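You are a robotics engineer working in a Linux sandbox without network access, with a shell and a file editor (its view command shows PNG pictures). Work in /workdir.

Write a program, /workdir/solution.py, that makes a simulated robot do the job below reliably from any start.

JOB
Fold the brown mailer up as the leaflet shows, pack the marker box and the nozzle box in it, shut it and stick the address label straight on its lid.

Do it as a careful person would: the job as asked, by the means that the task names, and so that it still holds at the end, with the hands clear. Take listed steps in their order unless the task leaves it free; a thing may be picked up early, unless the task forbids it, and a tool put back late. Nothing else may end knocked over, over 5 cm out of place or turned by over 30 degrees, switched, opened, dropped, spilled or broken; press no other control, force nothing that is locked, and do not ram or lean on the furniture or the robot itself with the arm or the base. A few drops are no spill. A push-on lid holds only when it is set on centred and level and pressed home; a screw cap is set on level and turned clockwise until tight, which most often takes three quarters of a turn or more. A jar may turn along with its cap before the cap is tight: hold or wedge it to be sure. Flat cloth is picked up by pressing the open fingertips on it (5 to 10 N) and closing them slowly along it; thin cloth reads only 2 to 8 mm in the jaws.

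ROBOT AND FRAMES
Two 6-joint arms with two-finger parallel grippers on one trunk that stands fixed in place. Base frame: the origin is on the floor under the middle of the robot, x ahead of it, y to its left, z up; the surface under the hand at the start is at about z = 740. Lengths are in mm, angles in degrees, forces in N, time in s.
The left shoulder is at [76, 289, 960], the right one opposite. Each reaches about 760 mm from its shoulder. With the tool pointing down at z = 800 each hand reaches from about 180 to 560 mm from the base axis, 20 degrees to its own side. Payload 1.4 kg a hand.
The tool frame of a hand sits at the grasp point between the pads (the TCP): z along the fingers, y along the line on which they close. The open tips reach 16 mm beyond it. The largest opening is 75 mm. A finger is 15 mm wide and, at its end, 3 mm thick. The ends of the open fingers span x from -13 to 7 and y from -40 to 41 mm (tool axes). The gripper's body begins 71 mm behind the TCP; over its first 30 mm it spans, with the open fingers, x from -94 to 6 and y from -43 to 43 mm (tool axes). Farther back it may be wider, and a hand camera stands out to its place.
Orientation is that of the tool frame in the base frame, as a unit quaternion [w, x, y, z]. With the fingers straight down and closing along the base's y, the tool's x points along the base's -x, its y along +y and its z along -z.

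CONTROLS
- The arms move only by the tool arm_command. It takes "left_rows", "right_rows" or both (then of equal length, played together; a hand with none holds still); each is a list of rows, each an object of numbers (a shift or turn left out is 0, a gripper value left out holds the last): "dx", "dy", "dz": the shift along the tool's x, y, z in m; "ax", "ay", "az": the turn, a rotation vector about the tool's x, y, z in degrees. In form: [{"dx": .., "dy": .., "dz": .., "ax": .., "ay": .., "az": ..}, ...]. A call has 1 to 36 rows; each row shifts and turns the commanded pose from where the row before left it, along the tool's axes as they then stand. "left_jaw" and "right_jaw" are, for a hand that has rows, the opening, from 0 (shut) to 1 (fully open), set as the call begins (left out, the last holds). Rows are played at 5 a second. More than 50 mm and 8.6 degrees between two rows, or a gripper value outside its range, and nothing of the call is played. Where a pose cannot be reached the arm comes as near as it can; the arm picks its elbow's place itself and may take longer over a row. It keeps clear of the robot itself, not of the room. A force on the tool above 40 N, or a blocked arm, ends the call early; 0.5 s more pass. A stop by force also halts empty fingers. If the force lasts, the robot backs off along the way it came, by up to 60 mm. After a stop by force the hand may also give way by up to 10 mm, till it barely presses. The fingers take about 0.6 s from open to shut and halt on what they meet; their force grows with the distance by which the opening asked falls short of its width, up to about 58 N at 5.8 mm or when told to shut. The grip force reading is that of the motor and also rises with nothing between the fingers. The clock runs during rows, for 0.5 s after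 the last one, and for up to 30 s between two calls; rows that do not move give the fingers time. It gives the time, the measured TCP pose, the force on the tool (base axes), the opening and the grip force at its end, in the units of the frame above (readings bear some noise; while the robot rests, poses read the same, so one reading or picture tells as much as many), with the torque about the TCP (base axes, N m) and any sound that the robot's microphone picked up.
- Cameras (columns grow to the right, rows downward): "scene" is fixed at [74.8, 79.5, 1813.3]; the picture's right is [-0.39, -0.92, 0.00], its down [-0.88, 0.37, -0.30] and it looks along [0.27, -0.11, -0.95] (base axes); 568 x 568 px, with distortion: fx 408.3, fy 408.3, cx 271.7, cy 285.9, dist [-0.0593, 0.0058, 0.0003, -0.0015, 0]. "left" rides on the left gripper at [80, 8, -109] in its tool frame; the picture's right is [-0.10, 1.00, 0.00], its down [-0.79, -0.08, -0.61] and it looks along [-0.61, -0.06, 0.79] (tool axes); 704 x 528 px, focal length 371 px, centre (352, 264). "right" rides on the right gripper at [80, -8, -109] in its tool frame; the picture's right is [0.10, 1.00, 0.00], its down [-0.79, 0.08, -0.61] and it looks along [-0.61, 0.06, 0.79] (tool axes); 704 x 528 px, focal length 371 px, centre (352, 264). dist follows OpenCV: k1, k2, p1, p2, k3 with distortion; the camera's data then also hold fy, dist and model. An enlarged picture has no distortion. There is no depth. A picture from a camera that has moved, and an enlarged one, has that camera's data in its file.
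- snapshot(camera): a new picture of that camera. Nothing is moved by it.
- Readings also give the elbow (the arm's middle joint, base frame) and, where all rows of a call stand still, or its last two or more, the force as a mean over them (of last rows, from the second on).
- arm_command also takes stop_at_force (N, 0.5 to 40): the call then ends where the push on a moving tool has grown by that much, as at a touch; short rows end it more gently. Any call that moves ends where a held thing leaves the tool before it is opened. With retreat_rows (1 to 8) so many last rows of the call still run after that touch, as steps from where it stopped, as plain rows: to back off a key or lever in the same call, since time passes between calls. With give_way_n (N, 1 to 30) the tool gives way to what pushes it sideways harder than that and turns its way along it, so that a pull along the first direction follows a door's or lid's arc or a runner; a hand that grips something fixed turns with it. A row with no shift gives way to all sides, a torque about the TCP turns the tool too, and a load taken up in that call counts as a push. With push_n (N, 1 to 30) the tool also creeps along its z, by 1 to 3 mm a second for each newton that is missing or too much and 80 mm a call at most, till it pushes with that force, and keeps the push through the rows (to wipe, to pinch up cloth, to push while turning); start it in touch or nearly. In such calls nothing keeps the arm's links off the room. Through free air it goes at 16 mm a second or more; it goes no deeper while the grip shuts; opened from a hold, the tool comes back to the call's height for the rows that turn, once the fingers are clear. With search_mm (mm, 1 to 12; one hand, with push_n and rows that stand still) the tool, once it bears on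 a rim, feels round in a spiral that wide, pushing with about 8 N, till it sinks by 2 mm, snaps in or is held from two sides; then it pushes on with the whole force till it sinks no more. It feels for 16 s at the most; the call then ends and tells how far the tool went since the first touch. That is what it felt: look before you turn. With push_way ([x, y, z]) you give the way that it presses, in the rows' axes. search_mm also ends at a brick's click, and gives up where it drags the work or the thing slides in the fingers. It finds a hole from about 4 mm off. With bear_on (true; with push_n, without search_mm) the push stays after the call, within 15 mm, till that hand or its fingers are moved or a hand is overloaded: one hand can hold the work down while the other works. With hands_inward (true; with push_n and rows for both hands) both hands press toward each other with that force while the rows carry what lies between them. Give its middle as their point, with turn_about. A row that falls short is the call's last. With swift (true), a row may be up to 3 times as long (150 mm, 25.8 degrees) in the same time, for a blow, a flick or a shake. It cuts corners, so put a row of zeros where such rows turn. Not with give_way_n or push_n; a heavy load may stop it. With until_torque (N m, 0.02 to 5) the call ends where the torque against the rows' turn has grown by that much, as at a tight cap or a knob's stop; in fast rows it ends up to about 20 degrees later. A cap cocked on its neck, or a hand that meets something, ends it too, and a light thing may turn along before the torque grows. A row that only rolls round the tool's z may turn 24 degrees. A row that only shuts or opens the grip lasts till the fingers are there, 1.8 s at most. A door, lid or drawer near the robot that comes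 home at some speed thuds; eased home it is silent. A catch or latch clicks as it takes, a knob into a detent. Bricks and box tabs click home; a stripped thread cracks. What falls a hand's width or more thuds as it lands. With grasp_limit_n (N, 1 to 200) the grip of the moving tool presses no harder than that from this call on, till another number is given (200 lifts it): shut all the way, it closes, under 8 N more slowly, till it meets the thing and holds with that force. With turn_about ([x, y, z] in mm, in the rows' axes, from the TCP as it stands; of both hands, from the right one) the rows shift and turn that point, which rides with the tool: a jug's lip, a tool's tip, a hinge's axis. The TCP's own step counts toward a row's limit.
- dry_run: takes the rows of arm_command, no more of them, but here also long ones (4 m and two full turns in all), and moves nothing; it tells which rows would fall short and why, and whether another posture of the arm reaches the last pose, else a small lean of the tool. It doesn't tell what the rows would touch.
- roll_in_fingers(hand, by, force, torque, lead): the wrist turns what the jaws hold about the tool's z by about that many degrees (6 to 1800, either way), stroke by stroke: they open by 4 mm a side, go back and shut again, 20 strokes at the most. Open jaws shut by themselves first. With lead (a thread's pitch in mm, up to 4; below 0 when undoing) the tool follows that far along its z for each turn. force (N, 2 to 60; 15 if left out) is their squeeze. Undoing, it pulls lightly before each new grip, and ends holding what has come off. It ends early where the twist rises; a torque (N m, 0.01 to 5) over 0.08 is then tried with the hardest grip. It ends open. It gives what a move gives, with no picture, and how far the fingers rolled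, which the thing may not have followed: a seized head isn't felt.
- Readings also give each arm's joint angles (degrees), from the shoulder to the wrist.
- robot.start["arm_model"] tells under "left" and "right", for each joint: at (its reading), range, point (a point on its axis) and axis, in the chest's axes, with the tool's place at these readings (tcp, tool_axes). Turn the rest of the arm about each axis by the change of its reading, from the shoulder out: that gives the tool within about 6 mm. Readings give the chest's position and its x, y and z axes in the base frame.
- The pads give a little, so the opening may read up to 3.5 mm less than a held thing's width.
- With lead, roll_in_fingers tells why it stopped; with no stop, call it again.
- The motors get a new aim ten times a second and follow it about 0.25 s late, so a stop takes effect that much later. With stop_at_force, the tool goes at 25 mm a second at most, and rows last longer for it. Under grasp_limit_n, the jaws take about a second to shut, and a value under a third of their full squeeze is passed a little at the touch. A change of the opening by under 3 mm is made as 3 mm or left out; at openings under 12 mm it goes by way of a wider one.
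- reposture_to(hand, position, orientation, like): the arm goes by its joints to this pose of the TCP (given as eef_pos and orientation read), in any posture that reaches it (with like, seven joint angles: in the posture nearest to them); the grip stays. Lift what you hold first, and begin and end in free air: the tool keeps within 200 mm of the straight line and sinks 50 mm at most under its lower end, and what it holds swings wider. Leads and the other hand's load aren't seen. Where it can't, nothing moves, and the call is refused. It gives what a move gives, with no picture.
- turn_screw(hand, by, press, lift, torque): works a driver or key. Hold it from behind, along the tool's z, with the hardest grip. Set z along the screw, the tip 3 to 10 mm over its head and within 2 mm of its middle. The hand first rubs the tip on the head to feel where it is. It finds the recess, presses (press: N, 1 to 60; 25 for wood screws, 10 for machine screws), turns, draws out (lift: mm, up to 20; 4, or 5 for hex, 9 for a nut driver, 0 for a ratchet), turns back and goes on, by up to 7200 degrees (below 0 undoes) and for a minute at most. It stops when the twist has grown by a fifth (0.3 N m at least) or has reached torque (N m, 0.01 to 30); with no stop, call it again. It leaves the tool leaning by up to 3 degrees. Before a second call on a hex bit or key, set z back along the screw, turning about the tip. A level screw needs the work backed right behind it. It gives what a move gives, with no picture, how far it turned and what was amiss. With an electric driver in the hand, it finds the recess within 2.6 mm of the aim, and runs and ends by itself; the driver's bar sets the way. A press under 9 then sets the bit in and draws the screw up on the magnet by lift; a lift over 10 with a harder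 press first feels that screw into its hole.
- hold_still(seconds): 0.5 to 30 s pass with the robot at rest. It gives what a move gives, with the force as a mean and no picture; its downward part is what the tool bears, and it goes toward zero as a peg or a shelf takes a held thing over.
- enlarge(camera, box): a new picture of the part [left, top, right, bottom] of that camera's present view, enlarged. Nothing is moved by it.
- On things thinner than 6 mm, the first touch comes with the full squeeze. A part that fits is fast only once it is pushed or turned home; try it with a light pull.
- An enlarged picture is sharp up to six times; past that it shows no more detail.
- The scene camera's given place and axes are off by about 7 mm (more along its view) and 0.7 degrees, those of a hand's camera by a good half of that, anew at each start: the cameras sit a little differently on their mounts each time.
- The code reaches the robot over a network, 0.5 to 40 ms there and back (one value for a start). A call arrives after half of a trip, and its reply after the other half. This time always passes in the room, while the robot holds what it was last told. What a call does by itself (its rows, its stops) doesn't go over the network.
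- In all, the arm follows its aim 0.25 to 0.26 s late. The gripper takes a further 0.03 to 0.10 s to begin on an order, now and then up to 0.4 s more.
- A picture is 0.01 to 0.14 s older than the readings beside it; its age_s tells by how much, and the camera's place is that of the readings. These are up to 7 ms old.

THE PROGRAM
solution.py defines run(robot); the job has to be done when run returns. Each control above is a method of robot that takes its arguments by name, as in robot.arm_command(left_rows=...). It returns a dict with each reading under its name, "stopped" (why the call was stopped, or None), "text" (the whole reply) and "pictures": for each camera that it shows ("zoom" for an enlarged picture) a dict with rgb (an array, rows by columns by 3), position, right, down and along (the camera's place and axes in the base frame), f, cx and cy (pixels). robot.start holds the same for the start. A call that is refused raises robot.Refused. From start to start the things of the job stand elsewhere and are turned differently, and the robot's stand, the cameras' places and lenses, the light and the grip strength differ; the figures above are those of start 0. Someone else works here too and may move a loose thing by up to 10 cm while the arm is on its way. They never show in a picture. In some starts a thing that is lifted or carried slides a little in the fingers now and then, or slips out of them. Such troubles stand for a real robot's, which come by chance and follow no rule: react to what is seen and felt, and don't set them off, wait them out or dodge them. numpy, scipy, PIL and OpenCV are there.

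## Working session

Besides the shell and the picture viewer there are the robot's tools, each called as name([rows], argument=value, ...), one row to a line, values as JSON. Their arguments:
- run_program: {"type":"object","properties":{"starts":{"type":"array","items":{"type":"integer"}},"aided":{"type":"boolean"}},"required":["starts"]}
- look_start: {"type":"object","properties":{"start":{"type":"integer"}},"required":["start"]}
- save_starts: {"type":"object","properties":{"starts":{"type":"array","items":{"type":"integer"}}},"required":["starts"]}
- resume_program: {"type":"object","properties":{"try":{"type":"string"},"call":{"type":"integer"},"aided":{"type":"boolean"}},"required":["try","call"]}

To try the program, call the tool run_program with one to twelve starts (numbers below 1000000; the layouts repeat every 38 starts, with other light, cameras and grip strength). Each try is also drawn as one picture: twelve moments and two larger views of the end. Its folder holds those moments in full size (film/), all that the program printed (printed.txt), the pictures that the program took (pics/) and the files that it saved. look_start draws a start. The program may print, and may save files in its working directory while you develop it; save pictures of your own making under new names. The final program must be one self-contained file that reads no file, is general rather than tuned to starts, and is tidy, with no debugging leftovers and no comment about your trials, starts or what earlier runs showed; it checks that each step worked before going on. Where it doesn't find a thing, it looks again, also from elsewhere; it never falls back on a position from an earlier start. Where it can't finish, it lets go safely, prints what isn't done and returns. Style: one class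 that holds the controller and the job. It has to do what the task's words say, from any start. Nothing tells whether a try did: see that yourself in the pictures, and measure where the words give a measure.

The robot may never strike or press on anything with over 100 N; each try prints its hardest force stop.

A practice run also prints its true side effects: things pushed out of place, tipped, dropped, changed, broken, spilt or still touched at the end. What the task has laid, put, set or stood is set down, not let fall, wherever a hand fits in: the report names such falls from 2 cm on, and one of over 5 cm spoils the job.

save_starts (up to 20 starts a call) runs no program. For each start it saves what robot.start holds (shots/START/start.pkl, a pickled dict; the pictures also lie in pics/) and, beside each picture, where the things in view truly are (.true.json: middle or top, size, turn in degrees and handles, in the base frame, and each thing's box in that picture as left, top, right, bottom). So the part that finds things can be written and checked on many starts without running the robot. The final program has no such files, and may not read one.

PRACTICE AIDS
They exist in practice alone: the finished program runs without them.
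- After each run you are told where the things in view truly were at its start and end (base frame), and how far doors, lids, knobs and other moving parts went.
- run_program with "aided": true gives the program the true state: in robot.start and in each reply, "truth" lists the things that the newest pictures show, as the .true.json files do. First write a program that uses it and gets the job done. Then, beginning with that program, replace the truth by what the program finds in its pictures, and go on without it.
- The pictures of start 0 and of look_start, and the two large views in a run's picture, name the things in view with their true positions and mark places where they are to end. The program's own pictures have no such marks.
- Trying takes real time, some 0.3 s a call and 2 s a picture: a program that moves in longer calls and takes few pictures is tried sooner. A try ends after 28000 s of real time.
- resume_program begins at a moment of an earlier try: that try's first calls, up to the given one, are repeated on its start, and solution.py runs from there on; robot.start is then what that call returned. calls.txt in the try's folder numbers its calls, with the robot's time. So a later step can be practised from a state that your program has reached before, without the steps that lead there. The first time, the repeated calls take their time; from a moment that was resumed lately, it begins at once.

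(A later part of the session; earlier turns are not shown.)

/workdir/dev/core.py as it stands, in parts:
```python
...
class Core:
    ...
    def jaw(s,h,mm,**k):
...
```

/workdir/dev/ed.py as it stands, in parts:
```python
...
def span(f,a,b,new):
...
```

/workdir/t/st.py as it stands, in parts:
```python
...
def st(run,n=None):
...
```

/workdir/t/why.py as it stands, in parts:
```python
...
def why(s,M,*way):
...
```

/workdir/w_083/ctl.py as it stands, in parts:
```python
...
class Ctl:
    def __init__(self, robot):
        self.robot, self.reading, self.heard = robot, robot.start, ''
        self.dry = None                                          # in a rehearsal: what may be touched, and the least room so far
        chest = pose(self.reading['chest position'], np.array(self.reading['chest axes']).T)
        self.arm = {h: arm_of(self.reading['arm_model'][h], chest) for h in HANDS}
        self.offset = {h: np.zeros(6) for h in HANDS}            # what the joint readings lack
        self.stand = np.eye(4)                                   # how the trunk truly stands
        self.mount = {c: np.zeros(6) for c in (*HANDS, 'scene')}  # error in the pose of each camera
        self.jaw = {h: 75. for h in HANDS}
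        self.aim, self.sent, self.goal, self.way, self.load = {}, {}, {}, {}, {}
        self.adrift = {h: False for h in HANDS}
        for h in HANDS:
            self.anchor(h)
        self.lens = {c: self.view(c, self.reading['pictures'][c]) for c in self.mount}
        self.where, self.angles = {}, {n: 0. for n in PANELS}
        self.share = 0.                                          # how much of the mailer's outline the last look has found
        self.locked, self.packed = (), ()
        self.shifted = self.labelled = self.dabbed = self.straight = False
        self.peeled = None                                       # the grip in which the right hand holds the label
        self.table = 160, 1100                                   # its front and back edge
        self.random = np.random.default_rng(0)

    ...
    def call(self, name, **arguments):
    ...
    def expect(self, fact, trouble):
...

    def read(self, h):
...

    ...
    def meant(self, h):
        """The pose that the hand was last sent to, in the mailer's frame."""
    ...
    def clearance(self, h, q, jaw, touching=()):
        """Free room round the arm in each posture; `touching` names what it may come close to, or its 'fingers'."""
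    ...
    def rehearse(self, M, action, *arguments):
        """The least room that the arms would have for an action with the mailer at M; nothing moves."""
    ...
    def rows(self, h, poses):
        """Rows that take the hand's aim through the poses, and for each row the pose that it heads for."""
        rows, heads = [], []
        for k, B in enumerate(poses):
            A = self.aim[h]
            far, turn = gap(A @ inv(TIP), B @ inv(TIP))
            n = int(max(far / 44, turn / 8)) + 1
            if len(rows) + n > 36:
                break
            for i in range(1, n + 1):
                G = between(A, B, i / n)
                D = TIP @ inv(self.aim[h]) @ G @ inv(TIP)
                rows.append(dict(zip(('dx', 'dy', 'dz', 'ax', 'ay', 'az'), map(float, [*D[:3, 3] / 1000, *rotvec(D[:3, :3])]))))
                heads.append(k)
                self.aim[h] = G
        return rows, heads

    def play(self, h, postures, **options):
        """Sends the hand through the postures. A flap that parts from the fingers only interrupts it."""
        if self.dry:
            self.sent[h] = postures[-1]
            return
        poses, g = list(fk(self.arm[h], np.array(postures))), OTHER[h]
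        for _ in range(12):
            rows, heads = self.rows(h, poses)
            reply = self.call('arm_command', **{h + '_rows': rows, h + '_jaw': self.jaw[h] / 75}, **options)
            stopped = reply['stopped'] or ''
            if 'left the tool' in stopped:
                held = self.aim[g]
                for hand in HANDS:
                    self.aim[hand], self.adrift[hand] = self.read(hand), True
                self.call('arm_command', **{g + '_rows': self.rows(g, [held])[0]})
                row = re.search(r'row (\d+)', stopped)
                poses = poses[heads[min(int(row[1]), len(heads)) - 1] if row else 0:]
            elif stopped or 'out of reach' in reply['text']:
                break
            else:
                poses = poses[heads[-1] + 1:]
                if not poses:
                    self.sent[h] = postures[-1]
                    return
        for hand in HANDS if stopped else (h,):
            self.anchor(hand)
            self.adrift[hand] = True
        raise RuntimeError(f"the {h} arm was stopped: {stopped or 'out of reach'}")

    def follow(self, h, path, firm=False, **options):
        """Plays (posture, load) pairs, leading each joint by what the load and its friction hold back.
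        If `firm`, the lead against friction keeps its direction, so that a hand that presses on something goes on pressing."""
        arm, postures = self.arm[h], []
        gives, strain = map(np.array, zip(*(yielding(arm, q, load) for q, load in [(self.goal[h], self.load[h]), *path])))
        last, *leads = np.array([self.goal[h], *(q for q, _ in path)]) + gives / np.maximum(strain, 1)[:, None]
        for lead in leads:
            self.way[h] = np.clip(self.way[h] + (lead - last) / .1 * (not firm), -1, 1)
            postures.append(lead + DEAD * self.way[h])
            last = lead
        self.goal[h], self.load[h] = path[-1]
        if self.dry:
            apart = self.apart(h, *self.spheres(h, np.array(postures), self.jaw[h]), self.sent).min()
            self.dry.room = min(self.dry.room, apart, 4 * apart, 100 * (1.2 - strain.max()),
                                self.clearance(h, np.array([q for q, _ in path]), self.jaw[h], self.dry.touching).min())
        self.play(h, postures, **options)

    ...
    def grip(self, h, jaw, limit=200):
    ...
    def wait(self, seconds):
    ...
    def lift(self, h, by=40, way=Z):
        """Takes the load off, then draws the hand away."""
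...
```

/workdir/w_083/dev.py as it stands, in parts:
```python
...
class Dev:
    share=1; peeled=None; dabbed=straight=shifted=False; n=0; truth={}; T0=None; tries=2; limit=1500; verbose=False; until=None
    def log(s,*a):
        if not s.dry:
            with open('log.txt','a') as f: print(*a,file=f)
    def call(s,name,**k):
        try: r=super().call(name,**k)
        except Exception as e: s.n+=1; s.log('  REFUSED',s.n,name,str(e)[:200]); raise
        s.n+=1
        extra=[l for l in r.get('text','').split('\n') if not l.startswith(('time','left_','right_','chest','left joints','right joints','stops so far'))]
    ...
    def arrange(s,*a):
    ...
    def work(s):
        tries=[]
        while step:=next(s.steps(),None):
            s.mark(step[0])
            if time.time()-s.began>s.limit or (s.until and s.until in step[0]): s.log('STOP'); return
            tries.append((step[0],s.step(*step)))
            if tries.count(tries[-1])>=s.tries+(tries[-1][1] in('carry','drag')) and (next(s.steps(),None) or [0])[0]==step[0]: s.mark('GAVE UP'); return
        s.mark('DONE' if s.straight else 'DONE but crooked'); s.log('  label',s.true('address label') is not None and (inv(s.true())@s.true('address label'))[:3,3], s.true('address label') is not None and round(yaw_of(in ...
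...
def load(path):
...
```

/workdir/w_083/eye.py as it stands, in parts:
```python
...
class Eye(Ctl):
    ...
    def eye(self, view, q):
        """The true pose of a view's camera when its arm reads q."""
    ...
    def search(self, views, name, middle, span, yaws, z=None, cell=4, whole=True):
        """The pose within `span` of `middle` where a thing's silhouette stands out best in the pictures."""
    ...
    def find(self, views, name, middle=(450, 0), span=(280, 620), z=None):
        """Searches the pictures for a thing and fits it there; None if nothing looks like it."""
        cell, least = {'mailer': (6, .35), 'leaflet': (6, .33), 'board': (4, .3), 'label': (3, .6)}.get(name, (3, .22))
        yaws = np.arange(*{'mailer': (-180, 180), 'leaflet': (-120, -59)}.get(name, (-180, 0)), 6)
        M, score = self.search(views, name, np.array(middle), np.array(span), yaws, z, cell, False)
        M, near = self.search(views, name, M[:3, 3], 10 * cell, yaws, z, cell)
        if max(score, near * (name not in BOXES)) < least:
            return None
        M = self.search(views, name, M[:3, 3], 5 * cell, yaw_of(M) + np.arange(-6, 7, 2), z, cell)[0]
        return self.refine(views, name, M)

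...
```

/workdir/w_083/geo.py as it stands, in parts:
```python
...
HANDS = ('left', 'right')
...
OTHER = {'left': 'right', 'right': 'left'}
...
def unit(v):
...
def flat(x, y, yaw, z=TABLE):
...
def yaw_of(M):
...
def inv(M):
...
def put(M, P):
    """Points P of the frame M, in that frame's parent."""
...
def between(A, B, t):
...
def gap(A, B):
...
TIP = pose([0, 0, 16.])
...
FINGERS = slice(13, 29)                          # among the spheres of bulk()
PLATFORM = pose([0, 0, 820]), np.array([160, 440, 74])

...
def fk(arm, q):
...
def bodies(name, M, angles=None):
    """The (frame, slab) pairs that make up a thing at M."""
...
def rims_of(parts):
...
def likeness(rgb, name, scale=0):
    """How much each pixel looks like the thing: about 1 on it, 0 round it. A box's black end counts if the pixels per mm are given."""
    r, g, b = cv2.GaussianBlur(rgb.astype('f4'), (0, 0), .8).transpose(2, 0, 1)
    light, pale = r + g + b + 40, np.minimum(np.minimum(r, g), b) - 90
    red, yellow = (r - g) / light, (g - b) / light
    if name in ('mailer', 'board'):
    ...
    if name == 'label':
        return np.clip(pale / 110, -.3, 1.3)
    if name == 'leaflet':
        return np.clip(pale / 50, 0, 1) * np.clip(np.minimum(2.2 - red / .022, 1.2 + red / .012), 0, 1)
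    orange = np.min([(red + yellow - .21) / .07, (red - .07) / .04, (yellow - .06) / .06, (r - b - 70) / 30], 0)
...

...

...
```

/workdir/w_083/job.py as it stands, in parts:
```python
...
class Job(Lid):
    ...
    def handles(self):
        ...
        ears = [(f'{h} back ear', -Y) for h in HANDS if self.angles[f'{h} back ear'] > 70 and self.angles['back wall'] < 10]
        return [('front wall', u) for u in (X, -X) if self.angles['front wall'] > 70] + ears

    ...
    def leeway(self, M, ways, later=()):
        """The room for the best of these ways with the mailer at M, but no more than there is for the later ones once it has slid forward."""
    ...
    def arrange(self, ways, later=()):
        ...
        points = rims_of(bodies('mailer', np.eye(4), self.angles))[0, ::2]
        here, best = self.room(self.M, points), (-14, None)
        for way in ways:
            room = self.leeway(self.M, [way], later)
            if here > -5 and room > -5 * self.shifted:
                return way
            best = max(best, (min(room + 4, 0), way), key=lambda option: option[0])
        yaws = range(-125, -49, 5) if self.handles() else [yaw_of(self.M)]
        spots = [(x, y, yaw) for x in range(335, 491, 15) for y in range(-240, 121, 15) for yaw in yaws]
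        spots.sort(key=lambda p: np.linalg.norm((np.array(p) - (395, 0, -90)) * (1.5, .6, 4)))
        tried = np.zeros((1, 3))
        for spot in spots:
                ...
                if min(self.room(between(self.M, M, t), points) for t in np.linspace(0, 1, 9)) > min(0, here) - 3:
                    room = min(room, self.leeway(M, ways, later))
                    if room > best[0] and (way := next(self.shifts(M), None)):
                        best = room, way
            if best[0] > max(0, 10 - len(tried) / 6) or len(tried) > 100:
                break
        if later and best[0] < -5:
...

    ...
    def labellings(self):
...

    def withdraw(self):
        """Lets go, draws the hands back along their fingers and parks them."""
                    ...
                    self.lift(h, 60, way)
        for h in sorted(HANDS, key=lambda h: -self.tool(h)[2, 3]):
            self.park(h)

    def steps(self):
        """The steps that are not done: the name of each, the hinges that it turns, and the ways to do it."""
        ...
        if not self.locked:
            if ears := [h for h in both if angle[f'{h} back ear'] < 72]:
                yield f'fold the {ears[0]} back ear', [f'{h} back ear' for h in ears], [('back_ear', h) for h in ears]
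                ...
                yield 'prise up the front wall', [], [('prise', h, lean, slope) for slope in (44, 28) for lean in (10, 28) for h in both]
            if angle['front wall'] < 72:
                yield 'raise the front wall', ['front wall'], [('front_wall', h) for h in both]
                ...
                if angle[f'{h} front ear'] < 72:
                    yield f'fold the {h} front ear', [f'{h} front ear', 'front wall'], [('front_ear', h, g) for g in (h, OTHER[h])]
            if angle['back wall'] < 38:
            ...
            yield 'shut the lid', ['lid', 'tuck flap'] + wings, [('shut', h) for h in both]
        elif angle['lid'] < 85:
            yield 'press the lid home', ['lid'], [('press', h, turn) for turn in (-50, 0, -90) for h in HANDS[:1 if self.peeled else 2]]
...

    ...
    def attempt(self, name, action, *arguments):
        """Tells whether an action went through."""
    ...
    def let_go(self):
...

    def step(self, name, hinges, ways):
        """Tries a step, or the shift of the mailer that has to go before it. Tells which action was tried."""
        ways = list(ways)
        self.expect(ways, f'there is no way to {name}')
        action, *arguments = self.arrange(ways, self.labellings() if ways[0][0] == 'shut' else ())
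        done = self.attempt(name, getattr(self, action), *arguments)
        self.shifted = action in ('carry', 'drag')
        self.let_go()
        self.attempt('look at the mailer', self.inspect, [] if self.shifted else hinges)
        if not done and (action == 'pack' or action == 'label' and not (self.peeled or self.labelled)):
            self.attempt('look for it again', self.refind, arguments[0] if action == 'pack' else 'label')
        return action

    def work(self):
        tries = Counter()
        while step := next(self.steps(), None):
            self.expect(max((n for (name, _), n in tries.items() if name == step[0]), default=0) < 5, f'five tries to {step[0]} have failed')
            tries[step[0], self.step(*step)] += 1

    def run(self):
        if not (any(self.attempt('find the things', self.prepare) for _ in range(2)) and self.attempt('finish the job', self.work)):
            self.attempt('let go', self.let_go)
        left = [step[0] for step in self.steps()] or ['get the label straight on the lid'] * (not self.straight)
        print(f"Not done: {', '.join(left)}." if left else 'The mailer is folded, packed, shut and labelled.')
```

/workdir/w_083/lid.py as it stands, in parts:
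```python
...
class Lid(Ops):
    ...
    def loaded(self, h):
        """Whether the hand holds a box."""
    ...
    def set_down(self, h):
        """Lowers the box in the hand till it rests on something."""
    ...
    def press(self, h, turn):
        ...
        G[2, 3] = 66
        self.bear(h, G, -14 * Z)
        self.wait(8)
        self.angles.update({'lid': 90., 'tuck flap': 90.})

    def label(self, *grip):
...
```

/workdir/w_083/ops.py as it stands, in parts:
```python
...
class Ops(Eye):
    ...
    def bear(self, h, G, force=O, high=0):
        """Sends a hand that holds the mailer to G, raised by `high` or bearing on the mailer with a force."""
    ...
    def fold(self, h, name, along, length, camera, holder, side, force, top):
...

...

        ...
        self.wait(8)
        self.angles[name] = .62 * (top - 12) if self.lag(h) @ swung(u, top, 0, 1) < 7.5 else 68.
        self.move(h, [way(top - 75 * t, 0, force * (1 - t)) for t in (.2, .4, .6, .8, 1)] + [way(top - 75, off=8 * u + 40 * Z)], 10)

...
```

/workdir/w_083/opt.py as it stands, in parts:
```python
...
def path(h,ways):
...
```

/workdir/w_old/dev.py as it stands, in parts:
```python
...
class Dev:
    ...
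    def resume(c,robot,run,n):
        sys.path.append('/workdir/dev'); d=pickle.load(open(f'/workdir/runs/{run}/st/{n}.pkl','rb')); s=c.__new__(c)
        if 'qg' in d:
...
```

```bash
cd /workdir; cat > /tmp/e.py <<'E'
import sys; sys.path.insert(0,'/workdir/dev'); from ed import *
# leaflet
sub('geo.py',"""        return np.clip(pale / 50, 0, 1) * np.clip(np.minimum(2.2 - red / .022, 1.2 + red / .012), 0, 1)""",
"""        red -= np.clip(np.percentile(np.r_[red[pale > 60], 0], 15), -.015, 0)
        return np.clip(pale / 50, 0, 1) * np.clip(np.minimum(2.2 - red / .022, 1.2 + red / .012), 0, 1)""")
sub('eye.py',"'leaflet': (-120, -59)","'leaflet': (-108, -71)")
sub('geo.py',"np.array([160, 440, 74])","np.array([163, 440, 75])")
# shortfalls
sub('ctl.py','''        """Rows that take the hand's aim through the poses, and for each row the pose that it heads for."""
        rows, heads = [], []''','''        """Rows that take the hand's aim through the poses; for each row the pose that it heads for; the aims before and after each."""
        rows, heads, aims = [], [], [self.aim[h]]''')
sub('ctl.py','''                heads.append(k)
                self.aim[h] = G
        return rows, heads''','''                heads.append(k)
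                aims.append(G)
                self.aim[h] = G
        return rows, heads, aims''')
span('ctl.py','        """Sends the hand through the postures. A flap','        for hand in HANDS if stopped else','''        """Sends the hand through the postures. A flap that parts from the fingers, or a row that falls a little short, only interrupts it."""
        if self.dry:
            self.sent[h] = postures[-1]
            return
        poses, g = list(fk(self.arm[h], np.array(postures))), OTHER[h]
        for _ in range(12):
            rows, heads, aims = self.rows(h, poses)
            reply = self.call('arm_command', **{h + '_rows': rows, h + '_jaw': self.jaw[h] / 75}, **options)
            stopped, short = reply['stopped'] or '', re.search(r'out of reach.*?row (\\d+).*?short by (\\d+)', reply['text'])
            if 'left the tool' in stopped:
                held = self.aim[g]
                for hand in HANDS:
                    self.aim[hand], self.adrift[hand] = self.read(hand), True
                self.call('arm_command', **{g + '_rows': self.rows(g, [held])[0]})
                row = re.search(r'row (\\d+)', stopped)
                poses = poses[heads[min(int(row[1]), len(heads)) - 1] if row else 0:]
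            elif stopped or 'out of reach' in reply['text'] and not (short and int(short[2]) < 14):
                break
            elif short:
                row = min(int(short[1]), len(heads))
                share = int(short[2]) / max(gap(*(aim @ inv(TIP) for aim in aims[row - 1:row + 1]))[0], int(short[2]), 1)
                self.aim[h], self.adrift[h], poses = between(aims[row], aims[row - 1], share), True, poses[heads[row - 1] + 1:]
            else:
                poses = poses[heads[-1] + 1:]
            if not poses:
                self.sent[h] = postures[-1]
                return
''')
sub('ctl.py',"apart, 4 * apart, 100","apart, 3 * apart, 100")
sub('ctl.py',"self.shifted = self.labelled = self.dabbed = self.straight = False","self.shifted = self.pressed = self.labelled = self.dabbed = self.straight = False")
sub('lid.py',"""        self.bear(h, G, -14 * Z)
        self.wait(8)
""","""        self.bear(h, G, -14 * Z)
        self.wait(8)
        self.pressed = True
""")
sub('job.py',"elif angle['lid'] < 85:","elif angle['lid'] < (76 if self.pressed else 85):")
sub('ops.py',"< 7.5 else 68.","< 7.5 else 62.")
# planner
sub('job.py',"if self.angles['front wall'] > 70] + ears","if self.angles['front wall'] > 66] + ears")
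sub('job.py',"""            if here > -5 and room > -5 * self.shifted:
                return way
            best = max(best, (min(room + 4, 0), way), key=lambda option: option[0])
""","""            if here > -5 and room > -5 * self.shifted:
                return way
            best = max(best, (min(room + 4, 0), way), key=lambda option: option[0])
        if self.shifted and here > -10 and best[0] > -10:
            return best[1]
""")
sub('job.py',"best = self.room(self.M, points), (-14, None)","best = self.room(self.M, points), (-20, None)")
sub('job.py',"tried = np.zeros((1, 3))","tried = np.array([[*self.M[:2, 3], yaw_of(self.M)]])")
sub('job.py',"""                    room = min(room, self.leeway(M, ways, later))
                    if room""","""                    room = min(room, self.leeway(M, ways, later))
                    for astray in (flat(3, 4, 1, 0), flat(-3, -4, -1, 0)):
                        if room > best[0]:
                            room = min(room, max(self.leeway(M @ astray, ways), -20) + 8)
                    if room""")
span('job.py',"    def withdraw(self):","        for h in sorted(HANDS, key=lambda h: -self.tool",'''    def retreat(self, h, by, ways):
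        """Draws a hand away in the first of these ways that is open."""
        room, way = max(((min(-12, self.rehearse(self.M, 'lift', h, by, way)), way) for way in unit(ways)), key=lambda option: option[0])
        if room > -99:
            self.lift(h, by, way)

    def withdraw(self):
        """Lets go, draws the hands back along their fingers till they are well clear, and parks them."""
        for h in sorted(HANDS, key=lambda h: np.linalg.norm(self.load[h])):
            if self.loaded(h):
                self.set_down(h)
            holding = self.jaw[h] == 0 and self.reading[h + '_width'] > 0 and not self.peeled
            if holding:
                self.bear(h, self.meant(h))
                self.grip(h, min(75, self.reading[h + '_width'] + 14))
            back, home = .5 * Z - self.meant(h)[:3, 2], unit(put(inv(self.M), self.arm[h].points[1]) - self.meant(h)[:3, 3])
            if holding or self.load[h].any() or self.clearance(h, self.goal[h], self.jaw[h]) < 10:
                self.retreat(h, 60, [back, Z, Z + home, home])
            if self.clearance(h, self.goal[h], self.jaw[h]) < 18:
                self.retreat(h, 30, [Z, back, Z + home, home])
''')
sub('job.py',"if ears := [h for h in both if angle[f'{h} back ear'] < 72]:","if ears := [h for h in both if angle[f'{h} back ear'] < 77 and angle['back wall'] < 12]:")
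sub('job.py',"if angle['front wall'] < 72:","if angle['front wall'] < 67:")
sub('job.py',"[f'{h} front ear', 'front wall'], [('front_ear'","[f'{h} front ear'], [('front_ear'")
span('job.py',"    def step(self, name, hinges, ways):","    def run(self):",'''    def step(self, name, hinges, ways):
        """Tries a step, or the shift of the mailer that has to go before it, and looks at all that this may have changed."""
        self.expect(ways, f'there is no way to {name}')
        action, *arguments = way = self.arrange(ways, self.labellings() if ways[0][0] == 'shut' else ())
        done = self.attempt(name, getattr(self, action), *arguments)
        self.shifted = action in ('carry', 'drag')
        self.let_go()
        if self.shifted:
            hinges = [handle for handle in arguments[2:3] if 'ear' in str(handle)]
        elif not done and not self.locked:
            flaps = ('front wall', *(f'{h} {end} ear' for h in HANDS for end in ('front', 'back')))
            hinges = list(dict.fromkeys([*hinges, *(flap for flap in flaps if self.angles[flap] > 50)]))
        self.attempt('look at the mailer', self.inspect, hinges)
        if not done and (action == 'pack' or action == 'label' and not (self.peeled or self.labelled)):
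            self.attempt('look for it again', self.refind, arguments[0] if action == 'pack' else 'label')
        return way

    def work(self):
        """Takes the steps in their order. A way that has been tried twice goes to the end of the list."""
        tries, used = Counter(), Counter()
        while step := next(self.steps(), None):
            name, hinges, ways = step
            self.expect(tries[name, False] < 6 and tries[name, True] < 6, f'six tries to {name} have failed')
            way = self.step(name, hinges, sorted(ways, key=lambda way: used[way] // 2))
            tries[name, self.shifted] += 1
            used.update([] if self.shifted else [way])

''')
sub('dev.py',"""            tries.append((step[0],s.step(*step)))
            if tries.count(tries[-1])>=s.tries+(tries[-1][1] in('carry','drag')) and""","""            way=s.step(step[0],step[1],sorted(step[2],key=lambda w:used[w]//2)); tries.append((step[0],way[0])); used.update([] if s.shifted else [way])
            if tries.count(tries[-1])>=s.tries+(tries[-1][1] in('carry','drag')) and""")
sub('dev.py',"        tries=[]\n","        tries=[]; used=Counter()\n")
sub('dev.py',"dabbed=straight=shifted=False","dabbed=straight=shifted=pressed=False")
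E
python /tmp/e.py; cat > t/arr.py <<'E'
import sys,time; sys.path.insert(0,'/workdir/t')
from st import *
for a in sys.argv[1:]:
    s=st(*a.split('/')); s.pressed=False; name,h,ways=next(s.steps()); ways=list(ways); t=time.time()
    try: w=Job.arrange(s,ways)
    except RuntimeError as e: print(a,name,e); continue
    if w[0] in('carry','drag'):
        M=w[1]; pts=rims_of(bodies('mailer',np.eye(4),s.angles))[0,::2]; print(a,name,w[0],M[:2,3],round(yaw_of(M)),'room %.0f'%s.room(M,pts),'%.0fs'%(time.time()-t))
        for x in ways:
            y=why(s,M,*x)
            if y[0]>-25: print('   ',x,y)
    else: print(a,name,w,why(s,s.M,*w),'%.0fs'%(time.time()-t))
E
export OPENBLAS_NUM_THREADS=1; (timeout 200 python t/arr.py 083_start146/174 083_start126/383 > /tmp/a.txt 2>&1 &  timeout 200 python t/arr.py 083_start128/147 083_start117/210 083_start128/168 081_start108/174 > /tmp/b.txt 2>&1; wait); cat /tmp/a.txt /tmp/b.txt | cut -c1-190
```

```text
083_start146/174 prise up the front wall carry [ 380. -180.] -105 room -3 10s
    ('prise', 'left', 10, 28) (-10, ['-3.0 cmd platform prise:119 l', '-1.0 cmd platform prise:117 l', '-1.0 goal arm prise:129 l 27 2'])
    ('prise', 'left', 28, 28) (-10, ['-3.0 cmd platform prise:119 l', '-1.0 cmd platform prise:117 l', '-1.0 goal arm prise:129 l 27 2'])
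083_start126/383 raise the back wall carry [455.  15.] -75 room 34 20s
    ('back_wall', 'left') (1, ['1.0 goal arm swing:215 l 30 30', '1.0 goal arm swing:220 l 30 30', '4.0 goal arm swing:215 l 30 30'])
083_start128/147 prise up the front wall carry [ 425. -105.] -85 room 15 40s
    ('prise', 'left', 10, 44) (-14, ['-5.0 cmd platform prise:119 l', '-1.0 goal platform prise:119 l', '0.0 goal arm prise:132 l 27 2'])
    ('prise', 'right', 28, 44) (0, ['0.0 goal arm prise:132 r 19 0', '1.0 cmd platform prise:119 r', '1.0 goal arm prise:129 r 19 0'])
    ('prise', 'left', 28, 44) (-14, ['-5.0 cmd platform prise:119 l', '-1.0 goal platform prise:119 l', '0.0 goal arm prise:132 l 27 2'])
    ('prise', 'left', 10, 28) (-6, ['-1.0 goal arm prise:129 l 27 2', '-1.0 goal arm prise:129 l 27 2', '-1.0 goal arm prise:132 l 27 2'])
    ('prise', 'right', 28, 28) (-6, ['-1.0 goal arm prise:129 r 19 0', '-1.0 goal arm prise:129 r 19 0', '-1.0 goal arm prise:132 r 19 0'])
    ('prise', 'left', 28, 28) (-6, ['-1.0 goal arm prise:129 l 27 2', '-1.0 goal arm prise:129 l 27 2', '-1.0 goal arm prise:132 l 27 2'])
083_start117/210 prise up the front wall carry [425.  60.] -70 room 4 55s
    ('prise', 'right', 10, 44) (0, ['0.0 goal arm prise:132 r 19 0', '1.0 goal arm prise:129 r 19 0', '2.0 goal arm prise:129 r 19 0'])
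    ('prise', 'right', 28, 44) (0, ['0.0 goal arm prise:132 r 19 0', '1.0 goal arm prise:129 r 19 0', '2.0 goal arm prise:129 r 19 0'])
    ('prise', 'left', 28, 44) (0, ['0.0 goal arm prise:132 l 27 2', '1.0 cmd platform prise:119 l', '1.0 goal arm prise:129 l 27 2'])
    ('prise', 'right', 10, 28) (-6, ['-1.0 goal arm prise:129 r 19 0', '-1.0 goal arm prise:129 r 19 0', '-1.0 goal arm prise:132 r 19 0'])
    ('prise', 'right', 28, 28) (-6, ['-1.0 goal arm prise:129 r 19 0', '-1.0 goal arm prise:129 r 19 0', '-1.0 goal arm prise:132 r 19 0'])
    ('prise', 'left', 28, 28) (-6, ['-1.0 goal arm prise:129 l 27 2', '-1.0 goal arm prise:129 l 27 2', '-1.0 goal arm prise:132 l 27 2'])
083_start128/168 prise up the front wall ('prise', 'left', 10, 28) (-6, ['-1.0 goal arm prise:129 l 27 2', '-1.0 goal arm prise:129 l 27 2', '-1.0 goal arm prise:132 l 27 2']) 1s
081_start108/174 prise up the front wall there is no place for the mailer
```

```bash
cd /workdir; ls; wc -l w/*.py; cat w/job.py
```

```text
build.py
dev
launcher.py
mkdev.py
pics
runs
shots
solution.py
start0
summ.py
t
w
w_076
w_081
w_083
w_old
   304 w/ctl.py
   139 w/dev.py
   321 w/eye.py
   309 w/geo.py
   236 w/job.py
    34 w/label.py
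   227 w/lid.py
   343 w/ops.py
    32 w/opt.py
    51 w/stub.py
  1996 total
from lid import *


class Job(Lid):
    # ---- the job

    def footing(self, M):
        """How much nearer to the table's edge than at M the mailer may stand."""
        return put(M, [(-100, -33, 0), (100, -33, 0)])[:, 0].min() - self.table[0] - 5

    def room(self, M, points):
        """Free room round these points of the mailer, were it to stand at M; what is lacking adds up."""
        P, others = put(M, points)[:, None] + 8 * Z, self.obstacles(['mailer', *BOXES * (len(self.locked) == 2)])
        gaps = np.r_[self.footing(M), np.min([box_gap(P, 0, (F, np.maximum(half, (10, 10, 14)))) for F, half in others], 0)]
        return gaps[gaps < 0].sum() or gaps.min()

    def handles(self):
        """The flaps by which the mailer can be carried, each with a side for the hand's camera."""
        if self.angles['lid'] > 45:
            return []
        ears = [(f'{h} back ear', -Y) for h in HANDS if self.angles[f'{h} back ear'] > 70 and self.angles['back wall'] < 10]
        return [('front wall', u) for u in (X, -X) if self.angles['front wall'] > 66] + ears

    def shifts(self, M):
        """The ways in which a hand could bring the mailer to M."""
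        hands = ['left'] if self.peeled else sorted(HANDS, key=lambda h: SIDE[h] * (M + self.M)[1, 3])
        ways = [('carry', M, h, *handle, lean) for lean in (10, 30, 42) for h in hands for handle in self.handles()]
        ways = ways or [('drag', M, h, turn) for h in hands for turn in (-50, -90, 0)]
        return (way for way in ways if self.rehearse(self.M, *way) > 0)

    def leeway(self, M, ways, later=()):
        """The room for the best of these ways with the mailer at M, but no more than there is for the later ones once it has slid forward."""
        room = -99
        for way in ways:
            if room < 10:
                room = max(room, self.rehearse(M, *way))
        for slid in (M @ flat(0, -12, 4, 0), M @ flat(0, -36, -4, 0)) if later else ():
            if room > -10:
                room = min(room, self.footing(slid) + 15, self.leeway(slid, later))
        return room

    def arrange(self, ways, later=()):
        """The first of these ways that is open where the mailer stands; else a way to bring it to where there is more room."""
        points = rims_of(bodies('mailer', np.eye(4), self.angles))[0, ::2]
        here, best = self.room(self.M, points), (-20, None)
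        for way in ways:
            room = self.leeway(self.M, [way], later)
            if here > -5 and room > -5 * self.shifted:
                return way
            best = max(best, (min(room + 4, 0), way), key=lambda option: option[0])
        if self.shifted and here > -10 and best[0] > -10:
            return best[1]
        yaws = range(-125, -49, 5) if self.handles() else [yaw_of(self.M)]
        spots = [(x, y, yaw) for x in range(335, 491, 15) for y in range(-240, 121, 15) for yaw in yaws]
        spots.sort(key=lambda p: np.linalg.norm((np.array(p) - (395, 0, -90)) * (1.5, .6, 4)))
        tried = np.array([[*self.M[:2, 3], yaw_of(self.M)]])
        for spot in spots:
            if np.linalg.norm((tried - spot) * (1, .6, 3), axis=1).min() < 16 + len(tried) / 5:
                continue
            M = flat(*spot)
            room = self.room(M, points)
            if room > max(best[0], -3):
                tried = np.r_[tried, [spot]]
                if min(self.room(between(self.M, M, t), points) for t in np.linspace(0, 1, 9)) > min(0, here) - 3:
                    room = min(room, self.leeway(M, ways, later))
                    for astray in (flat(3, 4, 1, 0), flat(-3, -4, -1, 0)):
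                        if room > best[0]:
                            room = min(room, max(self.leeway(M @ astray, ways), -20) + 8)
                    if room > best[0] and (way := next(self.shifts(M), None)):
                        best = room, way
            if best[0] > max(0, 10 - len(tried) / 6) or len(tried) > 100:
                break
        if later and best[0] < -5:
            return self.arrange(ways)
        self.expect(best[1], 'there is no place for the mailer')
        return best[1]

    def packings(self, name):
        """The ways to pack a box with the elbow well bent, the squarest grips first."""
        grips = product((1, -1), (10, 20, 0, 30, 40, 48), (0, 14, -14, 22, -22), (0, 14, -14))
        for grip, h in product(sorted(grips, key=lambda grip: abs(grip[1] - 12) + 2 * abs(grip[2]) + 4 * abs(grip[3])), HANDS):
            postures = (self.solve(h, self.grasp(name, *grip, high)) for high in (0, 45))
            if all(q is not None and q[2] > 40 for q in postures):
                yield 'pack', name, h, grip

    def labellings(self):
        grips = [self.peeled] if self.peeled else [(end, lean, slant) for slant in (0, 20, -20) for lean in (55, 46) for end in (1, -1)]
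        return [('label', *grip) for grip in grips]

    def retreat(self, h, by, ways):
        """Draws a hand away in the first of these ways that is open."""
        room, way = max(((min(-12, self.rehearse(self.M, 'lift', h, by, way)), way) for way in unit(ways)), key=lambda option: option[0])
        if room > -99:
            self.lift(h, by, way)

    def withdraw(self):
        """Lets go, draws the hands back along their fingers till they are well clear, and parks them."""
        for h in sorted(HANDS, key=lambda h: np.linalg.norm(self.load[h])):
            if self.loaded(h):
                self.set_down(h)
            holding = self.jaw[h] == 0 and self.reading[h + '_width'] > 0 and not self.peeled
            if holding:
                self.bear(h, self.meant(h))
                self.grip(h, min(75, self.reading[h + '_width'] + 14))
            back, home = .5 * Z - self.meant(h)[:3, 2], unit(put(inv(self.M), self.arm[h].points[1]) - self.meant(h)[:3, 3])
            if holding or self.load[h].any() or self.clearance(h, self.goal[h], self.jaw[h]) < 10:
                self.retreat(h, 60, [back, Z, Z + home, home])
            if self.clearance(h, self.goal[h], self.jaw[h]) < 18:
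                self.retreat(h, 30, [Z, back, Z + home, home])
        for h in sorted(HANDS, key=lambda h: -self.tool(h)[2, 3]):
            self.park(h)

    def steps(self):
        """The steps that are not done: the name of each, the hinges that it turns, and the ways to do it."""
        angle, both = self.angles, ('right', 'left')
        if not self.locked:
            if ears := [h for h in both if angle[f'{h} back ear'] < 77 and angle['back wall'] < 12]:
                yield f'fold the {ears[0]} back ear', [f'{h} back ear' for h in ears], [('back_ear', h) for h in ears]
            if angle['front wall'] < 20:
                yield 'prise up the front wall', [], [('prise', h, lean, slope) for slope in (44, 28) for lean in (10, 28) for h in both]
            if angle['front wall'] < 67:
                yield 'raise the front wall', ['front wall'], [('front_wall', h) for h in both]
            for h in both:
                if angle[f'{h} front ear'] < 72:
                    yield f'fold the {h} front ear', [f'{h} front ear'], [('front_ear', h, g) for g in (h, OTHER[h])]
            if angle['back wall'] < 38:
                yield 'raise the back wall', ['back wall'], [('back_wall', h) for h in both]
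        for count in range(len(self.locked), 2):
            hinges = [f'{h} {name}' for h in HANDS if h not in self.locked for name in ('outer wall', 'wall top', 'inner wall')]
            yield f"lock the {('first', 'second')[count]} side wall", ['back wall'] + hinges, [('side_wall', h) for h in HANDS if h not in self.locked]
        for name in BOXES:
            if name not in self.packed:
                yield f'pack the {name}', [], islice(self.packings(name), 8)
        if angle['lid'] < 60:
            wings = [f'{h} wing' for h in HANDS]
            for h in both:
                if angle[f'{h} wing'] < 82:
                    yield f'fold the {h} wing', wings, [('wing', h)]
            if angle['tuck flap'] < 25:
                yield 'crease the tuck flap', ['tuck flap'] + wings, [('crease', h) for h in both]
            yield 'shut the lid', ['lid', 'tuck flap'] + wings, [('shut', h) for h in both]
        elif angle['lid'] < (76 if self.pressed else 85):
            yield 'press the lid home', ['lid'], [('press', h, turn) for turn in (-50, 0, -90) for h in HANDS[:1 if self.peeled else 2]]
        if not self.labelled:
            yield 'stick the label on', ['lid'], self.labellings()
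        if not self.dabbed:
            yield 'press the label down', ['lid'], [('dab', h) for h in HANDS]

    def prepare(self):
        for h in HANDS:
            self.park(h)
        self.discover('mailer', 'leaflet')
        for h in HANDS:
            self.park(h)
        self.calibrate()
        self.discover('leaflet', 'label', *BOXES, 'board', least=2)
        self.where['feeder'] = self.where['label']

    def refind(self, name):
        """Looks all over the table for a box or the label that is not where it was."""
        self.discover(name, least=1)
        if name == 'label':
            self.where['feeder'] = self.where['label']
            return
        M = self.where[name]
        on = [(np.abs(put(inv(F), M[:3, 3])[:2]) < half).all() for F, half in ((self.M, (85, 55)), (self.where['board'], (110, 85)))]
        M[2, 3] = TABLE + 10 + (2 * MID + 20 * len(self.packed) if on[0] else 8 * on[1])

    def overlook(self, point):
        """Brings the left hand's camera over a point of the mailer."""
        for q in self.vantages('left', put(self.M, point), 1, (260, 380)):
            self.travel('left', (self.tool('left', q), FREE), 75)

    def inspect(self, hinges):
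        """Looks at what a step has done: from close by if the mailer is shut or hard to make out, and all over the table if it has gone."""
        if self.angles['lid'] >= 60:
            self.overlook(SPOT)
            self.look('lid')
        angles = self.angles
        if angles['lid'] < 60:
            self.look(*hinges)
        for search in (lambda: self.overlook(60 * Z), lambda: self.discover('mailer', least=1)):
            if self.share < .55:
                self.angles = angles
                search()
                self.look(*hinges)
        if self.dabbed:
            spot = put(self.M, SPOT)
            fit = self.find(self.views('mailer'), 'label', spot[:2], (60, 60), spot[2])
            self.straight = bool(fit) and gap(fit.M, self.M @ pose(SPOT))[0] < 15 and abs(fit.M[:3, 0] @ self.M[:3, 1]) < np.sin(np.radians(5))
        self.park('left')

    def attempt(self, name, action, *arguments):
        """Tells whether an action went through."""
        try:
            action(*arguments)
            return True
        except RuntimeError as trouble:
            print(f'Trouble while trying to {name}: {trouble}.')
            return False

    def let_go(self):
        self.expect(any(self.attempt('withdraw', self.withdraw) for _ in range(3)), 'the hands cannot be withdrawn')

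    def step(self, name, hinges, ways):
        """Tries a step, or the shift of the mailer that has to go before it, and looks at all that this may have changed."""
        self.expect(ways, f'there is no way to {name}')
        action, *arguments = way = self.arrange(ways, self.labellings() if ways[0][0] == 'shut' else ())
        done = self.attempt(name, getattr(self, action), *arguments)
        self.shifted = action in ('carry', 'drag')
        self.let_go()
        if self.shifted:
            hinges = [handle for handle in arguments[2:3] if 'ear' in str(handle)]
        elif not done and not self.locked:
            flaps = ('front wall', *(f'{h} {end} ear' for h in HANDS for end in ('front', 'back')))
            hinges = list(dict.fromkeys([*hinges, *(flap for flap in flaps if self.angles[flap] > 50)]))
        self.attempt('look at the mailer', self.inspect, hinges)
        if not done and (action == 'pack' or action == 'label' and not (self.peeled or self.labelled)):
            self.attempt('look for it again', self.refind, arguments[0] if action == 'pack' else 'label')
        return way

    def work(self):
        """Takes the steps in their order. A way that has been tried twice goes to the end of the list."""
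        tries, used = Counter(), Counter()
        while step := next(self.steps(), None):
            name, hinges, ways = step
            self.expect(tries[name, False] < 6 and tries[name, True] < 6, f'six tries to {name} have failed')
            way = self.step(name, hinges, sorted(ways, key=lambda way: used[way] // 2))
            tries[name, self.shifted] += 1
            used.update([] if self.shifted else [way])

    def run(self):
        if not (any(self.attempt('find the things', self.prepare) for _ in range(2)) and self.attempt('finish the job', self.work)):
            self.attempt('let go', self.let_go)
        left = [step[0] for step in self.steps()] or ['get the label straight on the lid'] * (not self.straight)
        print(f"Not done: {', '.join(left)}." if left else 'The mailer is folded, packed, shut and labelled.')
```

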